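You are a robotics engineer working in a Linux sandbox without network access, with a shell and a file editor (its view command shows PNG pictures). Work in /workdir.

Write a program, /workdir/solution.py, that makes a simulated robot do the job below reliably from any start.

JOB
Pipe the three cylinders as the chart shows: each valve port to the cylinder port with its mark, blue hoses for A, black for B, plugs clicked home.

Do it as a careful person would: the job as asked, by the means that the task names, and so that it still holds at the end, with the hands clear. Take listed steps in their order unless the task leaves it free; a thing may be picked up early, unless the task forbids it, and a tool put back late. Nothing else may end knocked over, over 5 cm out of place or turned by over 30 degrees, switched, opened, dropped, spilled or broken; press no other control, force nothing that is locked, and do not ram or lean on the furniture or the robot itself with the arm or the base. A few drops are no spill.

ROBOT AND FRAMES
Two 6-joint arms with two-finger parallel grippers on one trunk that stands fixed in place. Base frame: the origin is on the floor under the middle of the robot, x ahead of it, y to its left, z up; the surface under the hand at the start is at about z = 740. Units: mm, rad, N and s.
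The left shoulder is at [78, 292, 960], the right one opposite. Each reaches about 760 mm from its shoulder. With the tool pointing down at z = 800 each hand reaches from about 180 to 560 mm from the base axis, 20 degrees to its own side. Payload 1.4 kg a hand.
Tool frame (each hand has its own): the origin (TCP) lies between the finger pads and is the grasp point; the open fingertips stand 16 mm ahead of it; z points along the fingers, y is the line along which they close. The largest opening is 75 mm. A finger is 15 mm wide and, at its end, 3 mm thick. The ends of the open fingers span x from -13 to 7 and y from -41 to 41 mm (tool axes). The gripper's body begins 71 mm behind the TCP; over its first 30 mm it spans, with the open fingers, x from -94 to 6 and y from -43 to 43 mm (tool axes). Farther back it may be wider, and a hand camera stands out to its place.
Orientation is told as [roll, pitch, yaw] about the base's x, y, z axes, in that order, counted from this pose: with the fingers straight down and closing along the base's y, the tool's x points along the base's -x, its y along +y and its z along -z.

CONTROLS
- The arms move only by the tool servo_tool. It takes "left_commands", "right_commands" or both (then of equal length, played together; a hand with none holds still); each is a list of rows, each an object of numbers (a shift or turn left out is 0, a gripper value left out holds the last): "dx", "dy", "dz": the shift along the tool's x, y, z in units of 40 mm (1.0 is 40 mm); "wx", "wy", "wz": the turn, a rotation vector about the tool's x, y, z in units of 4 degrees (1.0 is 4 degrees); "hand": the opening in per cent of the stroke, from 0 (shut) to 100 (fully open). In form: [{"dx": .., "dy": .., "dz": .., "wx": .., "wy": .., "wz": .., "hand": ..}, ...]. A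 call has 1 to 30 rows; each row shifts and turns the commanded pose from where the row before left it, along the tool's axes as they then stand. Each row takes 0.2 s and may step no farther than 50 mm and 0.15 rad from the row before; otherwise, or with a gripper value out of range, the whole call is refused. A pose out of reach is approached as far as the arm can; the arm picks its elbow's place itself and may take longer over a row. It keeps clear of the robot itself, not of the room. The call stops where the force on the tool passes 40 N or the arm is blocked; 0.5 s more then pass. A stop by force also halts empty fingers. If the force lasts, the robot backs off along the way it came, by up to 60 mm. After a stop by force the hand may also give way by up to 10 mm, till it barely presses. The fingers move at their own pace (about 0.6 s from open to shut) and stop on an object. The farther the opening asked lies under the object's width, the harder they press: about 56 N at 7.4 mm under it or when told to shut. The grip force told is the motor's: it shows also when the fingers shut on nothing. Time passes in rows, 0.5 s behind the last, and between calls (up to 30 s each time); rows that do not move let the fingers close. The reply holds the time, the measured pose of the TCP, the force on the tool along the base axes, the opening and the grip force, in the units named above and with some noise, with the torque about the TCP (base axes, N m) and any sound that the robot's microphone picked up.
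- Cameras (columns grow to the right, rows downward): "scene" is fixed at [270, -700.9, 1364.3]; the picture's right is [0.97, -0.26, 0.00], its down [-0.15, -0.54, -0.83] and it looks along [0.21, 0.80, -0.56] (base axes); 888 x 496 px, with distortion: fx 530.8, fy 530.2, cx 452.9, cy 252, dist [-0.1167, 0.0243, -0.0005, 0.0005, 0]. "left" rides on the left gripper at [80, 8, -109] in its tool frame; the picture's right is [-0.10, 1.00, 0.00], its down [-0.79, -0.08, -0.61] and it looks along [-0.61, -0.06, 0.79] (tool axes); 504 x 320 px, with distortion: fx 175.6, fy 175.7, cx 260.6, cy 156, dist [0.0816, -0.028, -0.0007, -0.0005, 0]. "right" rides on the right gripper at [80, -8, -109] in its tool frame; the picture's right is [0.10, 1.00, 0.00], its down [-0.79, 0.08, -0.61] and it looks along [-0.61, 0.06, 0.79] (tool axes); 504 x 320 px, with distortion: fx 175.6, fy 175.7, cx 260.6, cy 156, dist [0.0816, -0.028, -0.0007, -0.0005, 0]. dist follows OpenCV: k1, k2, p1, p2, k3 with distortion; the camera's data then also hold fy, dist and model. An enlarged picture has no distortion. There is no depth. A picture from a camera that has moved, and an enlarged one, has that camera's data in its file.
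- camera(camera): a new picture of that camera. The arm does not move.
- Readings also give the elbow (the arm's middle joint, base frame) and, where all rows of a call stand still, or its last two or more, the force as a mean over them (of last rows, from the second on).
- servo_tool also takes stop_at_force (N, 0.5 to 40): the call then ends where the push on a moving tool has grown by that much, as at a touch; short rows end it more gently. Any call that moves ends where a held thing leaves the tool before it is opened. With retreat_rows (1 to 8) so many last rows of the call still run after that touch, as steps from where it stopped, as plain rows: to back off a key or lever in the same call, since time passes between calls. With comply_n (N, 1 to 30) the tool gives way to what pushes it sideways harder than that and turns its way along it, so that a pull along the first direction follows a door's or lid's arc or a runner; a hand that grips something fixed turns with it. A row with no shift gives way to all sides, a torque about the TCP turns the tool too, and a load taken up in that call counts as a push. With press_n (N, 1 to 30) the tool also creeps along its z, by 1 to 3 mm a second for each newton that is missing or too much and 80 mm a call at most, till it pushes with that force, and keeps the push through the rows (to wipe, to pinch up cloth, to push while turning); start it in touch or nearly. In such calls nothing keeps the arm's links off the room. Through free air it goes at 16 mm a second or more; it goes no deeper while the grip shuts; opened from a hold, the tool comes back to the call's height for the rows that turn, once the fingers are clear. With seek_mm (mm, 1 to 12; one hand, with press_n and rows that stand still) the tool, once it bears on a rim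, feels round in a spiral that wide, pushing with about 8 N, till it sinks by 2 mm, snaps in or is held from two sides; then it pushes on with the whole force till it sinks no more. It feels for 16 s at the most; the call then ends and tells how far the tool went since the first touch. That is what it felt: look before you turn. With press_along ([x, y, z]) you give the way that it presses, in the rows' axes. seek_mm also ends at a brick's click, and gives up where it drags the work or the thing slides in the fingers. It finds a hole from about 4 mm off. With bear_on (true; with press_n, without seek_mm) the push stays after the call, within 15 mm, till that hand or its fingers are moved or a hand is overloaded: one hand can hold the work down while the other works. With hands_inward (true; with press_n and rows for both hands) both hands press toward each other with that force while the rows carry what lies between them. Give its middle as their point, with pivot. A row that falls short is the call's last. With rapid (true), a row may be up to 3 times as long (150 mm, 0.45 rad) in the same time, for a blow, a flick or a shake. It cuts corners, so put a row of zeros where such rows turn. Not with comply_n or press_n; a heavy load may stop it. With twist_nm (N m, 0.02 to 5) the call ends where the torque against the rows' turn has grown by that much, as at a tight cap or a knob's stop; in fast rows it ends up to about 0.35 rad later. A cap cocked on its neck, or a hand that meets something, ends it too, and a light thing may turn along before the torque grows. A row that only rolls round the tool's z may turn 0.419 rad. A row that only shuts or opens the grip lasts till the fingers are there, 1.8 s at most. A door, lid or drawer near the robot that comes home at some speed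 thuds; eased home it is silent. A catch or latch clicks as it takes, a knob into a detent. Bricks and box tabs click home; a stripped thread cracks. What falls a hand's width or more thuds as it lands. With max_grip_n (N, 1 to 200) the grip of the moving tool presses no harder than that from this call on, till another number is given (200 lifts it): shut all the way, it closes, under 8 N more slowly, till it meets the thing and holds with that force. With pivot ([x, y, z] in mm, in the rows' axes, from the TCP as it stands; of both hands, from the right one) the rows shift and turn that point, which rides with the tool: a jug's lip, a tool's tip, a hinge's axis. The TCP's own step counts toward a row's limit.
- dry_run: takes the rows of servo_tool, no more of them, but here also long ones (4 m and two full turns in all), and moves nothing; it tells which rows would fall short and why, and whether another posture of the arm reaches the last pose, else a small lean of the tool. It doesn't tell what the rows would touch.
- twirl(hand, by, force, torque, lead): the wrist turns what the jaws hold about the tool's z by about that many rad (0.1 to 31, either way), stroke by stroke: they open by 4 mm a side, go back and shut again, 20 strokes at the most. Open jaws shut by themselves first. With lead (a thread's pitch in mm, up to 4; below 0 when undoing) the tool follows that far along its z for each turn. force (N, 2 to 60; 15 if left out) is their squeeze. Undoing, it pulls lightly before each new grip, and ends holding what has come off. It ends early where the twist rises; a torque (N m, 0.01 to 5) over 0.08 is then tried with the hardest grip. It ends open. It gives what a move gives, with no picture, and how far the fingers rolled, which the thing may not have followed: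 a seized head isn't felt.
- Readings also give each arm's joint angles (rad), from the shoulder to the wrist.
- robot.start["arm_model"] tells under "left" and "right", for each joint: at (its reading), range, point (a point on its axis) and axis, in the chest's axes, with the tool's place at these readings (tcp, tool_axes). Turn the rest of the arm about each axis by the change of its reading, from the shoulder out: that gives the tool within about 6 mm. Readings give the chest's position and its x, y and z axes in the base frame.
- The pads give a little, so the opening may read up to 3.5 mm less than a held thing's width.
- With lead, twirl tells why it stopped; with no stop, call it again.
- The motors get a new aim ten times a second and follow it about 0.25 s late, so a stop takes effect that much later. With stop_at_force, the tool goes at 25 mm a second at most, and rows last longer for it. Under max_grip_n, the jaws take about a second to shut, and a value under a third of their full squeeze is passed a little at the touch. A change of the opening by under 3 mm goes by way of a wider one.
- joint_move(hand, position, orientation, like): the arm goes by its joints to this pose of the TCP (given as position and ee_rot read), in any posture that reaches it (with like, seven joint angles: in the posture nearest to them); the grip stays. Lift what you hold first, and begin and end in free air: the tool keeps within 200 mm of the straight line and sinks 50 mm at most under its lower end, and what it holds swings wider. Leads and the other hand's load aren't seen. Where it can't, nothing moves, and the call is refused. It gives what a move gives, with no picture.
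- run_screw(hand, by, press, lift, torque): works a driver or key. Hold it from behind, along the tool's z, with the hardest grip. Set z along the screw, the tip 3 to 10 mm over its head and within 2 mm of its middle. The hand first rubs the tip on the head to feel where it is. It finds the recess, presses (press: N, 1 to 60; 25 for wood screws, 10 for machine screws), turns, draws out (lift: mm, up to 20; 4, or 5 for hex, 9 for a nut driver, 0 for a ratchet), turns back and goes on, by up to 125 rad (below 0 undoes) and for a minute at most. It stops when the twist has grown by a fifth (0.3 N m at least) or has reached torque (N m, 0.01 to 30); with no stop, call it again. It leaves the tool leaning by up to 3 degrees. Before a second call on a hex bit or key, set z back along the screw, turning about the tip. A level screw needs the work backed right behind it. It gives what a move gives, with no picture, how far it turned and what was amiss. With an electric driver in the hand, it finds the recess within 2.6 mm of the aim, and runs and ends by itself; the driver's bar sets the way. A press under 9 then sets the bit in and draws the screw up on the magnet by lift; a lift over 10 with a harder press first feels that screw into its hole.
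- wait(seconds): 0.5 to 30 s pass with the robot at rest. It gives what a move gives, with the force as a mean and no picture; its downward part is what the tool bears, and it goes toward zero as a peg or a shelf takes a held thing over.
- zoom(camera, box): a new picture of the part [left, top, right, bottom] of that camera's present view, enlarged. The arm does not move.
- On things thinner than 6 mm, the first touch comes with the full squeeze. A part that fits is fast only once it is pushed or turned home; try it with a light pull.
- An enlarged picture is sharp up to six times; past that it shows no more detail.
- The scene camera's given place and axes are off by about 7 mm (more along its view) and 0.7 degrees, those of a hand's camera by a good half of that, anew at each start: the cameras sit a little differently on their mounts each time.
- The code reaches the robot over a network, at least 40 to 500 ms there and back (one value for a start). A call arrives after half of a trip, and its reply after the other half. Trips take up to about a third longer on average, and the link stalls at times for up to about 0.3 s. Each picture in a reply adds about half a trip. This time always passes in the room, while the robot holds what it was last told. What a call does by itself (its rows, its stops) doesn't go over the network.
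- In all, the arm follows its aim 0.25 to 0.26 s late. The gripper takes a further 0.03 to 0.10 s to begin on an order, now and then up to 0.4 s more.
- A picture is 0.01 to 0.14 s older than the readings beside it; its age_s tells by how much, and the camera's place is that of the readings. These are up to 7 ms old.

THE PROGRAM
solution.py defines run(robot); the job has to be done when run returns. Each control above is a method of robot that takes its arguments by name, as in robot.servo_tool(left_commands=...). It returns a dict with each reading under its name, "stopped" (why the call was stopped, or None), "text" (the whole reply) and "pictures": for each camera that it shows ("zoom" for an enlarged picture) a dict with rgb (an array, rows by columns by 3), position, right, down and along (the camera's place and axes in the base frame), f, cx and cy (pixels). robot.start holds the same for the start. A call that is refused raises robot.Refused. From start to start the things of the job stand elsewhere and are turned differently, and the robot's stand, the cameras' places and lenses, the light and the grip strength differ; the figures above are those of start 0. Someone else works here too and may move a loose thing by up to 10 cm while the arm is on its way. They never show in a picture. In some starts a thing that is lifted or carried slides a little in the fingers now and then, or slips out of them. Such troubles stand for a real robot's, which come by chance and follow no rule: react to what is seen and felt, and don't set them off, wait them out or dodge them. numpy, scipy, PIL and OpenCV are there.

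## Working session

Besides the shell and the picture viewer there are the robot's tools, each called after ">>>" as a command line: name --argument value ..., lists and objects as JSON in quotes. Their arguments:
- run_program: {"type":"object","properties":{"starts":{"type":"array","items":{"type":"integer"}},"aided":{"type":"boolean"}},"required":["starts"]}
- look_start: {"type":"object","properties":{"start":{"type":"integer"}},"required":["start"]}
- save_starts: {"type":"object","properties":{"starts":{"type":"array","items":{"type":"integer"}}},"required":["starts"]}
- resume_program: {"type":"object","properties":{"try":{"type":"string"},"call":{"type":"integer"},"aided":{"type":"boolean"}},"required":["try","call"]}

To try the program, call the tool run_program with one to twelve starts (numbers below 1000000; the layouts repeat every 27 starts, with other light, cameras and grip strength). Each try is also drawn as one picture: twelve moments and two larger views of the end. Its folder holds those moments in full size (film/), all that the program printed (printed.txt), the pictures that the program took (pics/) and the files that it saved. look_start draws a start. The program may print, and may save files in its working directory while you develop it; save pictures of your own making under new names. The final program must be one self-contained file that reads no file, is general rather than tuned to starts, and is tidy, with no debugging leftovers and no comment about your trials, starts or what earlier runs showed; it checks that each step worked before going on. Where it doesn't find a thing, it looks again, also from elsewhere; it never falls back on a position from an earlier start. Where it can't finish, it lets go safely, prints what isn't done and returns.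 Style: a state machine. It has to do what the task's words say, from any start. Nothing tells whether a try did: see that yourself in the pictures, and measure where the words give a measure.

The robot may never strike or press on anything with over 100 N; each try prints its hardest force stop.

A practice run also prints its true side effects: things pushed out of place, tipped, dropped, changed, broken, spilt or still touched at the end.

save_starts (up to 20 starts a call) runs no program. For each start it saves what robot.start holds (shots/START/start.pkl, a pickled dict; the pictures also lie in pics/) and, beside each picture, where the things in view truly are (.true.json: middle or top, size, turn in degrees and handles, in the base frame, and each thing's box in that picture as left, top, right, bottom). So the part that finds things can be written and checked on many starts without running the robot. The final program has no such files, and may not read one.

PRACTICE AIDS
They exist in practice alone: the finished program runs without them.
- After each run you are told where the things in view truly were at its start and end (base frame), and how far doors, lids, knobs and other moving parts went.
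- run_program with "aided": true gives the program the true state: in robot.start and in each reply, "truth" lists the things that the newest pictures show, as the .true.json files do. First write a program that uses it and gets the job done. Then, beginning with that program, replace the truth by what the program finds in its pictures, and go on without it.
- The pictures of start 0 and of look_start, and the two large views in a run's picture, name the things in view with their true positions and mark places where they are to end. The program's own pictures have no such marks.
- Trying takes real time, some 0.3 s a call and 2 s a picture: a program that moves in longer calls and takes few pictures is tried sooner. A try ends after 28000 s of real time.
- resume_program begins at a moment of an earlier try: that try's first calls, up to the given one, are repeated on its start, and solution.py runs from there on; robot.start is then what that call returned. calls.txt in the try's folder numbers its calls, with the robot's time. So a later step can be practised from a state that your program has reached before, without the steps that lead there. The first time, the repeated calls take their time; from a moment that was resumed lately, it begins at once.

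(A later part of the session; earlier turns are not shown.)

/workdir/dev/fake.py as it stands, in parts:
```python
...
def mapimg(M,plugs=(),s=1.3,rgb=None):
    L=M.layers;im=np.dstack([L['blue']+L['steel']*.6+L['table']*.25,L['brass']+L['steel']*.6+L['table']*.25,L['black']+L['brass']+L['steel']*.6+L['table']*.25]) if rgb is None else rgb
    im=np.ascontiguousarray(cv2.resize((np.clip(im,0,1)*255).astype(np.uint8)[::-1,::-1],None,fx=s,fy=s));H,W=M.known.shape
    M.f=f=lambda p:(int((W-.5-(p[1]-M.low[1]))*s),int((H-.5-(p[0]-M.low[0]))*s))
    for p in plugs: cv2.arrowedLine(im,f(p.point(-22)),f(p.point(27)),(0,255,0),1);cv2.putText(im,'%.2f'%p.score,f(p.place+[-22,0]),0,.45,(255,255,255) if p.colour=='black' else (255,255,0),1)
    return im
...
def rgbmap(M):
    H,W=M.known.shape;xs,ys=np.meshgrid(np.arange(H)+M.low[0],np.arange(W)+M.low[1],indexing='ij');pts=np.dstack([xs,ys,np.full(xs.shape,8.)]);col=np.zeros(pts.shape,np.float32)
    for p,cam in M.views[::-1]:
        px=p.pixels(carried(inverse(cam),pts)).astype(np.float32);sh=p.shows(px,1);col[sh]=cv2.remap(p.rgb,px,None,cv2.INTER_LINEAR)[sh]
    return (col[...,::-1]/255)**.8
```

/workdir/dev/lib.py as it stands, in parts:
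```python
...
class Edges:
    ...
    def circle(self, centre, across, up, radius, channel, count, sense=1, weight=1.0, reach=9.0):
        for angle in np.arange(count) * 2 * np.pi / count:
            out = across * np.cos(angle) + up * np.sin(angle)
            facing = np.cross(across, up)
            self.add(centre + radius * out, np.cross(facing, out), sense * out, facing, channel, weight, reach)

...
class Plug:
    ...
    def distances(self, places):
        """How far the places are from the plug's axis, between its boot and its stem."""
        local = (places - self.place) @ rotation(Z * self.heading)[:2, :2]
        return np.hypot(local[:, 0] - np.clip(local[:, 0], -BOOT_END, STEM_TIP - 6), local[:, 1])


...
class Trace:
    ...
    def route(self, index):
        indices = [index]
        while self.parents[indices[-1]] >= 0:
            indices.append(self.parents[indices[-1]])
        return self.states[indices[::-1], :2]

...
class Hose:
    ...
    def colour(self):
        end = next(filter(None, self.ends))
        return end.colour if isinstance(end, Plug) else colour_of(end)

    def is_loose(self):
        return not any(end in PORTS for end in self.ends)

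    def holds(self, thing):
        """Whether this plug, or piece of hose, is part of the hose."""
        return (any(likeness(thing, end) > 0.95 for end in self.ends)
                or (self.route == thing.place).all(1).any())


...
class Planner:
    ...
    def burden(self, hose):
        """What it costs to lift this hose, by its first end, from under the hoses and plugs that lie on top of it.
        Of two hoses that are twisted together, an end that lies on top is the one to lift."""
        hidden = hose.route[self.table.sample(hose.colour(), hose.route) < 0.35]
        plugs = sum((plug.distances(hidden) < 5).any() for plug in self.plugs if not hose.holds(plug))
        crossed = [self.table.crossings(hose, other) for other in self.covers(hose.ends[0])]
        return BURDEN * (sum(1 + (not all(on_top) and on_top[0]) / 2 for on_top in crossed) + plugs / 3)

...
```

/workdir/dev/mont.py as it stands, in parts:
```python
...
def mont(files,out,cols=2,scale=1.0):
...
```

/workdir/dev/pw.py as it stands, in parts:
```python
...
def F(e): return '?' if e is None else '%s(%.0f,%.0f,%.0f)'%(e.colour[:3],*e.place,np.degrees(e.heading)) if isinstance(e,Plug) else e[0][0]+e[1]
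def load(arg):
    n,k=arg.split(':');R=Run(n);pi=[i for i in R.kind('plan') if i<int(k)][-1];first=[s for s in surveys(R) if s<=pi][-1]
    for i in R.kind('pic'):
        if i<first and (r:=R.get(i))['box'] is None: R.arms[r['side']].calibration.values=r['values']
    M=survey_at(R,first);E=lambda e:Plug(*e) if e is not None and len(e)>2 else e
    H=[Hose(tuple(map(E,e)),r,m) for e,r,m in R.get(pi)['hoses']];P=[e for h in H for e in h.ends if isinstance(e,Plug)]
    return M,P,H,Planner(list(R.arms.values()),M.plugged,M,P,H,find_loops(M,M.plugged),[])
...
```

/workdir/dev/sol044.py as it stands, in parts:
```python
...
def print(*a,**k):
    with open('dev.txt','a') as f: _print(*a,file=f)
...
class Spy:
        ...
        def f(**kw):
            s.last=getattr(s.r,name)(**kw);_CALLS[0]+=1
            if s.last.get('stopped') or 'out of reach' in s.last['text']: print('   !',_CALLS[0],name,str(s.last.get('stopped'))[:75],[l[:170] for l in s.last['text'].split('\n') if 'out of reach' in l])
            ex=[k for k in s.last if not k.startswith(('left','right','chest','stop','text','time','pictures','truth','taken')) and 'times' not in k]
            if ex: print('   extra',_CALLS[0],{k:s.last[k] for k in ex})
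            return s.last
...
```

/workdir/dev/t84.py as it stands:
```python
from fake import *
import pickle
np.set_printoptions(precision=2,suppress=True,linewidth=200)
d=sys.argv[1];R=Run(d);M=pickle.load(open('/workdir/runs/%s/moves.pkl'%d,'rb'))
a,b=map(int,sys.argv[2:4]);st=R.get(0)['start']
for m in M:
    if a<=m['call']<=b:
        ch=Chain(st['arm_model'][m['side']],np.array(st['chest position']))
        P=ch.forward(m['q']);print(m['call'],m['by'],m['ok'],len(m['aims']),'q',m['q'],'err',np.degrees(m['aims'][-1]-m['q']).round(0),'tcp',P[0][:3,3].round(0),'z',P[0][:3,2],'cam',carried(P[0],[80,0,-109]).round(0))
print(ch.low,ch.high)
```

```bash
cd /workdir/dev; python3 rv.py 044_start92:50:4 044_start105:370:3; python3 t84.py 044_start92 168 183 | cut -c1-122; python3 t84.py 044_start105 560 581 | cut -c1-150; grep -A16 "pick call 554" ../runs/044_start105/dev.txt | cut -c1-200
```

```text
168 push True 4 q [0.39 0.81 1.63 0.86 2.05 1.75] err [-0.  2.  1. -2. -1. -0.] tcp [431. 189. 754.] z [ 0.04  0.48 -0.88]
169 move True 5 q [0.39 0.67 1.55 1.06 2.05 1.75] err [-0. -1. -1.  2. -0.  0.] tcp [435. 188. 825.] z [ 0.06  0.47 -0.88]
170 move True 4 q [0.39 0.65 1.52 1.13 2.05 1.75] err [-0. -2. -1.  1. -0. -0.] tcp [432. 189. 842.] z [ 0.05  0.48 -0.88]
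171 move True 4 q [0.32 0.55 1.62 1.1  2.14 1.69] err [-0. -2.  1. -1.  2. -1.] tcp [427. 235. 861.] z [ 0.07  0.54 -0.84]
172 move True 4 q [0.21 0.42 1.73 1.05 2.28 1.57] err [-0. -2.  1. -1.  2. -1.] tcp [421. 298. 889.] z [ 0.1   0.64 -0.76]
173 move True 4 q [0.09 0.29 1.84 0.91 2.4  1.38] err [-0. -1.  1. -2.  2. -2.] tcp [414. 362. 915.] z [ 0.13  0.73 -0.67]
174 move True 4 q [0.   0.06 2.07 0.55 2.52 1.02] err [-0. -1.  1. -4.  2. -3.] tcp [406. 412. 954.] z [ 0.26  0.81 -0.52]
175 move True 4 q [-0.09 -0.2   2.4  -0.2   2.47  0.39] err [-0. -1.  0. -4. -1. -3.] tcp [ 404.  450. 1005.] z [ 0.49  0.
176 move True 4 q [-0.27 -0.32  2.56 -0.69  2.14  0.04] err [-1. -0.  1. -4. -2. -2.] tcp [ 403.  488. 1065.] z [0.66 0.75
177 move True 4 q [-0.55 -0.27  2.59 -0.97  1.67 -0.03] err [-0.  1. -1. -5. -2.  1.] tcp [ 403.  531. 1101.] z [0.78 0.59
178 move True 4 q [-0.62 -0.23  2.58 -1.12  1.53 -0.01] err [-0.  0. -2. -1. -1.  1.] tcp [ 403.  538. 1129.] z [0.79 0.51
179 move True 30 q [-0.62 -0.35  2.42 -0.87  1.53 -0.01] err [-0. -1. -1.  0. -0.  0.] tcp [ 401.  535. 1189.] z [0.78 0.5
180 move True 26 q [-0.61 -0.38  2.24 -0.67  1.54 -0.01] err [-1. -0. -2.  1. -1.  0.] tcp [ 402.  533. 1240.] z [0.78 0.5
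181 move True 23 q [-0.61 -0.33  2.4  -0.86  1.55 -0.01] err [-0.  0.  1. -2. -1. -0.] tcp [ 405.  537. 1188.] z [0.78 0.5
182 move True 22 q [-0.61 -0.25  2.55 -1.09  1.54 -0.01] err [-1.  1.  1. -2. -1.  0.] tcp [ 405.  537. 1139.] z [0.78 0.5
183 move True 24 q [-0.11 -0.46  2.51 -0.52  0.71 -0.06] err [-1.  0. -1.  2. -3. -1.] tcp [ 406.  212. 1102.] z [ 0.73 -0
[-2.58 -1.54  0.03 -1.54  0.03 -2.06] [3.02 2.06 3.05 1.54 3.11 2.06]
560 move True 5 q [0.49 0.09 2.38 0.77 2.13 1.88] err [-0. -0. -1.  2. -1.  0.] tcp [292. 236. 832.] z [ 0.18  0.5  -0.85] cam [260. 114. 882.]
561 move True 4 q [0.48 0.05 2.33 0.87 2.13 1.88] err [ 0. -1. -1.  1. -0.  0.] tcp [289. 239. 850.] z [ 0.16  0.51 -0.84] cam [258. 116. 900.]
562 move True 5 q [ 0.37 -0.06  2.32  0.99  2.31  1.81] err [-0. -0. -1.  1.  2. -1.] tcp [291. 297. 889.] z [ 0.17  0.66 -0.73] cam [265. 167. 915.]
563 move True 5 q [ 0.18 -0.17  2.31  1.01  2.57  1.63] err [-0. -1. -1. -1.  2. -1.] tcp [293. 375. 939.] z [ 0.15  0.83 -0.54] cam [274. 242. 931.]
564 move True 4 q [ 0.24 -0.6   2.49  0.67  2.82  1.13] err [ 1. -1.  1. -4.  2. -4.] tcp [ 286.  394. 1011.] z [ 0.4   0.88 -0.27] cam [246. 274. 964
565 move True 4 q [ 0.13 -1.05  2.79 -0.2   2.64  0.14] err [-0. -1.  1. -4. -2. -4.] tcp [ 279.  416. 1071.] z [0.59 0.81 0.02] cam [227. 321. 990.]
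566 move True 4 q [-0.37 -1.22  2.84 -0.42  1.89 -0.02] err [-1.  0.  1. -3. -3.  1.] tcp [ 277.  440. 1140.] z [0.72 0.61 0.34] cam [ 224.  385. 1028
567 move True 4 q [-0.55 -1.15  2.85 -0.5   1.61  0.04] err [ 0.  0.  0. -4. -1.  1.] tcp [ 286.  447. 1144.] z [0.77 0.53 0.37] cam [ 229.  402. 1030
568 move True 17 q [-0.55 -1.1   2.76 -0.39  1.62  0.04] err [ 0. -0. -2. -3. -0. -0.] tcp [ 292.  450. 1146.] z [0.79 0.54 0.3 ] cam [ 228.  401. 103
569 ease True 1 q [-0.55 -1.1   2.77 -0.38  1.62  0.04] err [-0.  0. -0. -1.  0. -0.] tcp [ 292.  450. 1143.] z [0.79 0.54 0.29] cam [ 227.  400. 1035
570 move True 4 q [-0.24 -1.12  2.77 -0.18  2.01  0.06] err [1. 0. 1. 1. 3. 0.] tcp [ 297.  428. 1094.] z [0.77 0.63 0.09] cam [ 223.  358. 1005.]
571 move True 4 q [ 0.1  -0.98  2.76  0.06  2.44  0.31] err [ 0.  1. -2.  1.  2.  2.] tcp [ 297.  396. 1024.] z [ 0.7   0.7  -0.17] cam [218. 304. 964
572 move True 4 q [ 0.22 -0.66  2.67  0.36  2.54  0.82] err [ 0.  0. -2.  1. -0.  2.] tcp [300. 368. 959.] z [ 0.57  0.72 -0.4 ] cam [226. 259. 930.]
573 move True 4 q [ 0.23 -0.32  2.59  0.5   2.42  1.21] err [-0.  0. -1.  0. -1.  1.] tcp [304. 343. 893.] z [ 0.41  0.67 -0.62] cam [242. 223. 898.]
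574 move True 4 q [0.2  0.01 2.52 0.47 2.21 1.39] err [-0.  1. -1. -2. -2.  1.] tcp [306. 316. 826.] z [ 0.23  0.56 -0.79] cam [260. 194. 864.]
575 move True 4 q [0.19 0.1  2.49 0.45 2.14 1.42] err [-0.  1. -1. -1. -1.  1.] tcp [308. 306. 809.] z [ 0.18  0.51 -0.84] cam [268. 186. 857.]
576 move True 7 q [0.19 0.29 2.55 0.2  2.14 1.42] err [ 0.  1.  1. -2. -0.  0.] tcp [307. 306. 760.] z [ 0.18  0.51 -0.84] cam [266. 186. 808.]
577 ease True 1 q [0.2  0.29 2.56 0.2  2.14 1.42] err [-0.  0. -0. -0.  0. -0.] tcp [307. 305. 760.] z [ 0.19  0.51 -0.84] cam [266. 185. 808.]
579 move True 9 q [ 0.19 -0.03  2.42  0.66  2.14  1.42] err [-0. -1. -1.  1. -0.  0.] tcp [306. 306. 851.] z [ 0.19  0.51 -0.84] cam [265. 186. 898.]
580 move True 15 q [0.86 0.3  1.58 0.86 2.01 0.83] err [ 0.  1. -1.  1. -1. -1.] tcp [362.  13. 961.] z [ 0.55  0.01 -0.84] cam [ 236.    7. 1008.]
[-2.58 -1.54  0.03 -1.54  0.03 -2.06] [3.02 2.06 3.05 1.54 3.11 2.06]
pick call 554 pic 397
   fit pick 397 0.71 [-2.5  1.2  0.   0.5  0.2 -0.4] blu(-182,298,77|0.91)
   steer 2 [1.1 0.4 0.7]
   gap 15.5
hoist: the left arm did not get there: held back
recover call 569 pic 399
   extra 579 {'heard': 'thud, thud'}
   loc 399 look_at_rig left (711, 0.69) [-1.  -1.5 -1.   0.3 -0.4  0.3]
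   fit inspect 402 0.66 [ 3.4  0.3 -0.6  6.5 -0.3  0.1] 
   out v1A 0.2
   fit inspect 404 0.64 [ 5.   0.1 -1.9 -5.6 -0.2  0. ] 
   out v1B -0.2
   loc 406 look_at_rig left (439, 0.63) [-0.3 -2.4  1.5  0.   0.1 -0.1]
   fit inspect 409 0.64 [  3.5  -0.7   0.5 -12.8   0.5  -0.6] 
   out c1A -1.0
   fit inspect 411 0.57 [  6.6   1.1  -2.2 -11.4  -0.5   0. ] 
   out c1B -1.5
```

View /workdir/v/a.png

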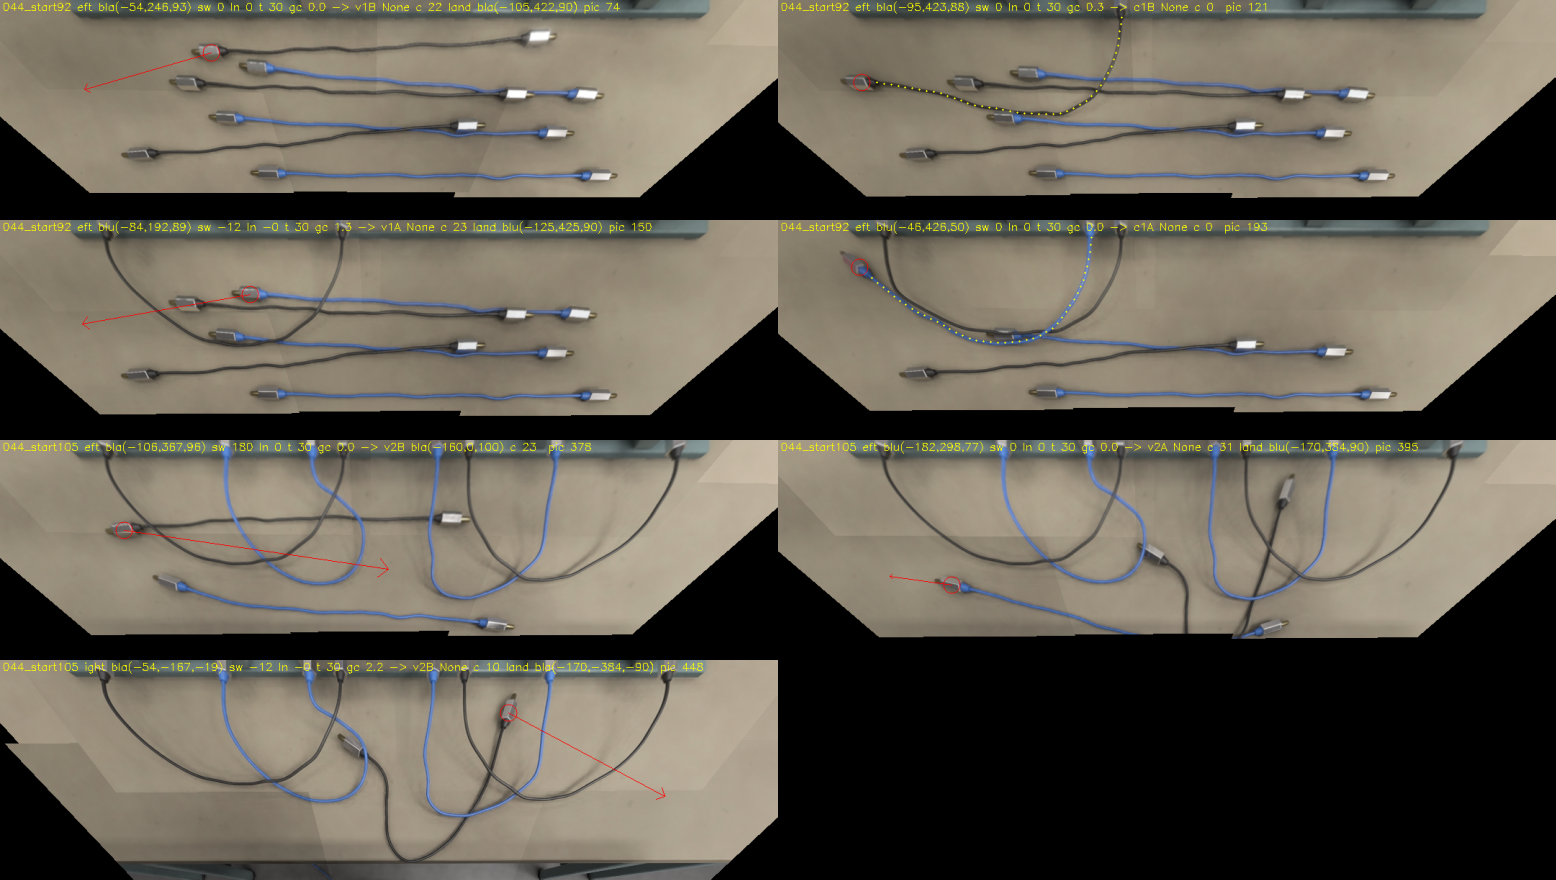

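```bash
cd /workdir/dev; python3 pw.py 044_start92:150v 044_start105:378v 044_start105:395v | grep -v " c[13][AB] " | cut -c1-150; grep -B4 "^hoist" ../runs/044_start90/dev.txt | cut -c1-220;  grep "^PLAN" ../runs/044_start90/dev.txt | tail -3 | cut -c1-150; grep "^PLAN" ../runs/044_start93/dev.txt | sed -n '10,22p' | cut -c1-150; grep "^PLAN" ../runs/044_start109/dev.txt | sed -n '7,11p' | cut -c1-150; grep "^PLAN" ../runs/044_start105/dev.txt | sed -n '3,5p' | cut -c1-150
```

```text
044_start92:150
   blu(-222,166,90) v1A out 25 land 1 | D l sw-24 t30 gc3 blu(-125,425,90) c3 | H l sw0 t6 gc2 blu(-185,-30,35) c14
   blu(-222,166,90) v3A out 39 land 1 | D r sw0 t30 gc3 blu(-105,-422,-90) c11 | H r sw0 t30 gc3 blu(-160,-330,0) c17
   blu(-166,-232,-92) v1A out 61 land 1 | D l sw0 t30 gc8 blu(-125,425,90) c16 | H l sw0 t30 gc8 blu(-185,-30,0) c22
   blu(-166,-232,-92) v3A out 75 land 1 | D r sw12 t30 gc1 blu(-105,-422,-90) c1 | H r sw12 t30 gc1 blu(-160,-300,-100) c11
   blu(-84,192,89) v1A out 22 land 1 | D l sw-12 t30 gc1 blu(-125,425,90) c1 | H l sw-12 t30 gc1 blu(-135,360,70) c19
   blu(-84,192,89) v3A out 36 land 1 | D r sw0 t30 gc10 blu(-105,-422,-90) c18 | H r sw0 t30 gc10 blu(-110,-330,0) c26
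   bla(-196,346,94) v3B out 37 land 0 | D - | H l sw0 t30 gc0 bla(-185,-30,35) c16
   bla(-96,280,87) v3B out 21 land 0 | D - | H l sw0 t30 gc0 bla(-135,0,0) c16
   blu(-224,-293,-91) v1A out 25 land 1 | D l sw-12 t30 gc13 blu(-125,425,90) c21 | H l sw-12 t30 gc13 blu(-185,-30,0) c27
   blu(-224,-293,-91) v3A out 39 land 1 | D r sw0 t30 gc0 blu(-105,-422,-90) c0 | H r sw0 t30 gc0 blu(-160,-330,-100) c10
   blu(-141,225,84) v1A out 61 land 1 | D l sw0 t30 gc31 blu(-125,425,90) c31 | H l sw0 t30 gc31 blu(-135,360,70) c43
   blu(-141,225,84) v3A out 75 land 1 | D r sw12 t30 gc40 blu(-105,-422,-90) c48 | H r sw12 t30 gc40 blu(-135,-330,0) c55
   blu(-112,-264,-95) v1A out 22 land 1 | D - | H r sw0 t30 gc0 blu(-135,0,0) c14
   blu(-112,-264,-95) v3A out 36 land 1 | D r sw0 t30 gc0 blu(-105,-422,-90) c0 | H r sw0 t30 gc0 blu(-160,-300,-100) c10
   bla(-156,-109,-86) v3B out 37 land 0 | D r sw12 t30 gc31 bla(-105,-460,-90) c31 | H r sw12 t30 gc31 bla(-135,-330,-70) c41
   bla(-112,-174,-91) v3B out 21 land 0 | D r sw12 t30 gc38 bla(-105,-460,-90) c38 | H r sw12 t30 gc38 bla(-160,-300,-70) c54
  -> blu(-84,192,89) v1A l sw-12 t30 gc1 blu(-125,425,90) c23 0s
044_start105:378
   blu(-237,-150,-98) v2A out 28 land 1 | D l sw0 t30 gc5 blu(-170,384,90) c13 | H l sw0 t30 gc5 blu(-185,0,-100) c23
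   bla(-106,367,96) v2B out 3 land 1 | D - | H l sw180 t30 gc0 bla(-160,0,100) c19
   blu(-179,304,71) v2A out 28 land 0 | D l sw0 t30 gc0 blu(-170,384,90) c0 | H l sw0 t30 gc0 blu(-185,360,70) c10
   bla(-91,-88,-91) v2B out 3 land 0 | D r sw24 t30 gc24 bla(-170,-384,-90) c24 | H l sw0 t30 gc24 bla(-135,-120,-70) c34
  -> bla(-106,367,96) v2B l sw180 t30 gc0 bla(-160,0,100) c23 0s
044_start105:395
   blu(-240,-147,-73) v2A out 31 land 1 | D l sw-12 t30 gc10 blu(-170,384,90) c17 | H r sw192 t30 gc2 blu(-185,30,-70) c21
   bla(-140,17,57) v2B out 4 land 1 | D r sw0 t30 gc32 bla(-170,-384,-90) c39 | H r sw0 t30 gc32 bla(-110,-30,0) c46
   blu(-182,298,77) v2A out 31 land 0 | D l sw0 t30 gc0 blu(-170,384,90) c0 | H l sw0 t30 gc0 blu(-160,360,70) c10
   bla(-54,-166,-19) v2B out 4 land 0 | D r sw0 t30 gc44 bla(-170,-384,-90) c47 | H r sw0 t30 gc44 bla(-110,-270,-35) c57
  -> blu(-182,298,77) v2A l sw0 t30 gc0 blu(-170,384,90) c31 0s
   fit pick 333 0.78 [-2.1  3.4  4.3 12.6 -0.7 -0.3] blu(-207,254,85|0.97)
   steer 2 [-0.7 -0.4 -0.4]
   gap 16.1
   ! 626 servo_tool None ["right hand out of reach, approached as far as the arm can: row 19 (row 19: the arm would meet the robot's body; short by 3.0 mm and 0.017 rad)"]
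hoist: the right arm did not get there: out of reach
PLAN 0s right blu(-207,254,85|0.97) sw 0 ln 0 t 30 gc 1.7 -> v2A None c 7 land blu(-170,384,90|0.00) pic 331
PLAN 0s left blu(-142,346,60|0.87) sw 0 ln 0 t 30 gc 0.0 -> v2A None c 7 land blu(-170,384,90|0.00) pic 344
PLAN 0s left blu(-185,366,95|0.92) sw -24 ln -0 t 30 gc 2.5 -> c2A None c 3  pic 369
PLAN 4s right bla(-101,-95,-73|0.00) sw 180 ln 0 t 30 gc 0.1 -> DRAG bla(-160,-27,-94|0.00) c 7 land bla(-160,-27,-94|0.00) pic 325
PLAN 2s right blu(-75,-261,-89|0.81) sw 0 ln 0 t 30 gc 0.0 -> v2A blu(-160,0,-35|0.00) c 48  pic 372
PLAN 2s left blu(-86,162,89|0.95) sw -12 ln -0 t 30 gc 1.3 -> v2A None c 71 land blu(-170,384,90|0.00) pic 417
PLAN none 1 pic 446
PLAN 1s left blu(-242,31,178|0.00) sw 24 ln 0 t 30 gc 2.5 -> DRAG blu(-120,-106,-120|0.00) c 16 land blu(-89,-53,-120|0.00) pic 471
PLAN 0s left blu(-185,-88,-160|0.86) sw 12 ln 0 t 30 gc 16.3 -> c2A None c 16  pic 482
PLAN 1s left blu(-93,133,-154|0.00) sw 180 ln 0 t 30 gc 0.0 -> DRAG blu(-80,119,108|0.00) c 16 land blu(-67,81,108|0.00) pic 549
PLAN none 1 pic 572
PLAN 0s left blu(-60,149,-179|0.00) sw 180 ln 0 t 30 gc 0.0 -> DRAG blu(-50,69,93|0.00) c 21 land blu(-50,69,93|0.00) pic 583
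PLAN 0s left blu(-51,126,179|0.71) sw 156 ln -0 t 30 gc 2.5 -> c2A blu(-135,360,100|0.00) c 16  pic 596
PLAN 0s left blu(-114,341,43|0.87) sw 0 ln 0 t 30 gc 0.0 -> c2A None c 0  pic 609
PLAN 0s right bla(-71,-150,-86|0.79) sw 24 ln 0 t 30 gc 2.5 -> v2B None c 5 land bla(-170,-384,-90|0.00) pic 634
PLAN 0s right bla(-173,-350,-94|0.84) sw 0 ln 0 t 30 gc 0.0 -> c2B None c 0  pic 659
PLAN 1s right blu(-29,129,92|0.88) sw -24 ln -12 t 30 gc 7.7 -> v1A blu(-110,180,35|0.00) c 38  pic 209
PLAN 1s left blu(-107,185,45|0.99) sw 0 ln 0 t 30 gc 0.0 -> v1A None c 21 land blu(-125,425,90|0.00) pic 222
PLAN none 1 pic 283
PLAN 3s left blu(-229,286,104|0.00) sw 168 ln -0 t 30 gc 1.3 -> DRAG blu(-120,320,108|0.00) c 6 land blu(-120,320,108|0.00) pic 324
PLAN 0s left blu(-194,436,115|0.90) sw -12 ln -0 t 30 gc 1.3 -> c1A None c 1  pic 335
PLAN 5s right blu(-202,172,91|0.96) sw 0 ln 0 t 30 gc 2.2 -> v1A blu(-185,300,70|0.00) c 70  pic 126
PLAN 4s right blu(-122,-316,-87|0.92) sw 0 ln 0 t 30 gc 0.0 -> v1A blu(-110,90,0|0.00) c 49  pic 155
PLAN 3s left blu(-108,89,5|0.81) sw 0 ln 0 t 30 gc 0.0 -> v1A None c 38 land blu(-105,460,90|0.00) pic 168
```

```bash
cd /workdir/dev; cat > t87.py <<'EOF'
from pw import *
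ims=[]
for arg,box in (('044_start92:150',(-50,-170,60,-300)),('044_start92:121',(-50,-170,60,-300))):
    M,P,H,PL=load(arg);im=mapimg(M,[],4.0,rgbmap(M))
    for h in H:
        for q in h.route[::2]: cv2.circle(im,M.f(q),1,(0,255,255) if h.colour()=='black' else (0,0,255),-1)
        if h.is_loose(): print(*map(F,h.ends),PL.burden(h),[(F(p),round(p.distances(h.route).min(),1)) for p in P if not h.holds(p) and p.distances(h.route).min()<16])
    a,b=M.f(np.array([box[0],box[2]])),M.f(np.array([box[1],box[3]]));ims.append(im[a[1]+100:b[1]-100,a[0]:b[0]])
mont(ims,'/workdir/v/b.png',1)
EOF
python3 t87.py; python3 rv.py 044_start93:320:6 044_start109:200:3 044_start105:120:3
```

```text
blu(-222,166,90) blu(-224,-293,-91) 0.0 []
blu(-166,-232,-92) blu(-141,225,84) 40.0 [('bla(-156,-109,-86)', np.float64(8.7))]
blu(-84,192,89) blu(-112,-264,-95) 0.0 [('bla(-112,-174,-91)', np.float64(5.2))]
bla(-196,346,94) bla(-156,-109,-86) 0.0 []
bla(-96,280,87) bla(-112,-174,-91) 0.0 []
blu(-166,-232,-92) blu(-145,225,88) 40.0 [('bla(-155,-109,-88)', np.float64(10.2))]
blu(-83,192,88) blu(-113,-264,-96) 40.0 []
blu(-221,166,89) blu(-224,-293,-91) 0.0 []
bla(-195,346,93) bla(-155,-109,-88) 0.0 []
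bla(-96,279,87) ? 0.0 []
```

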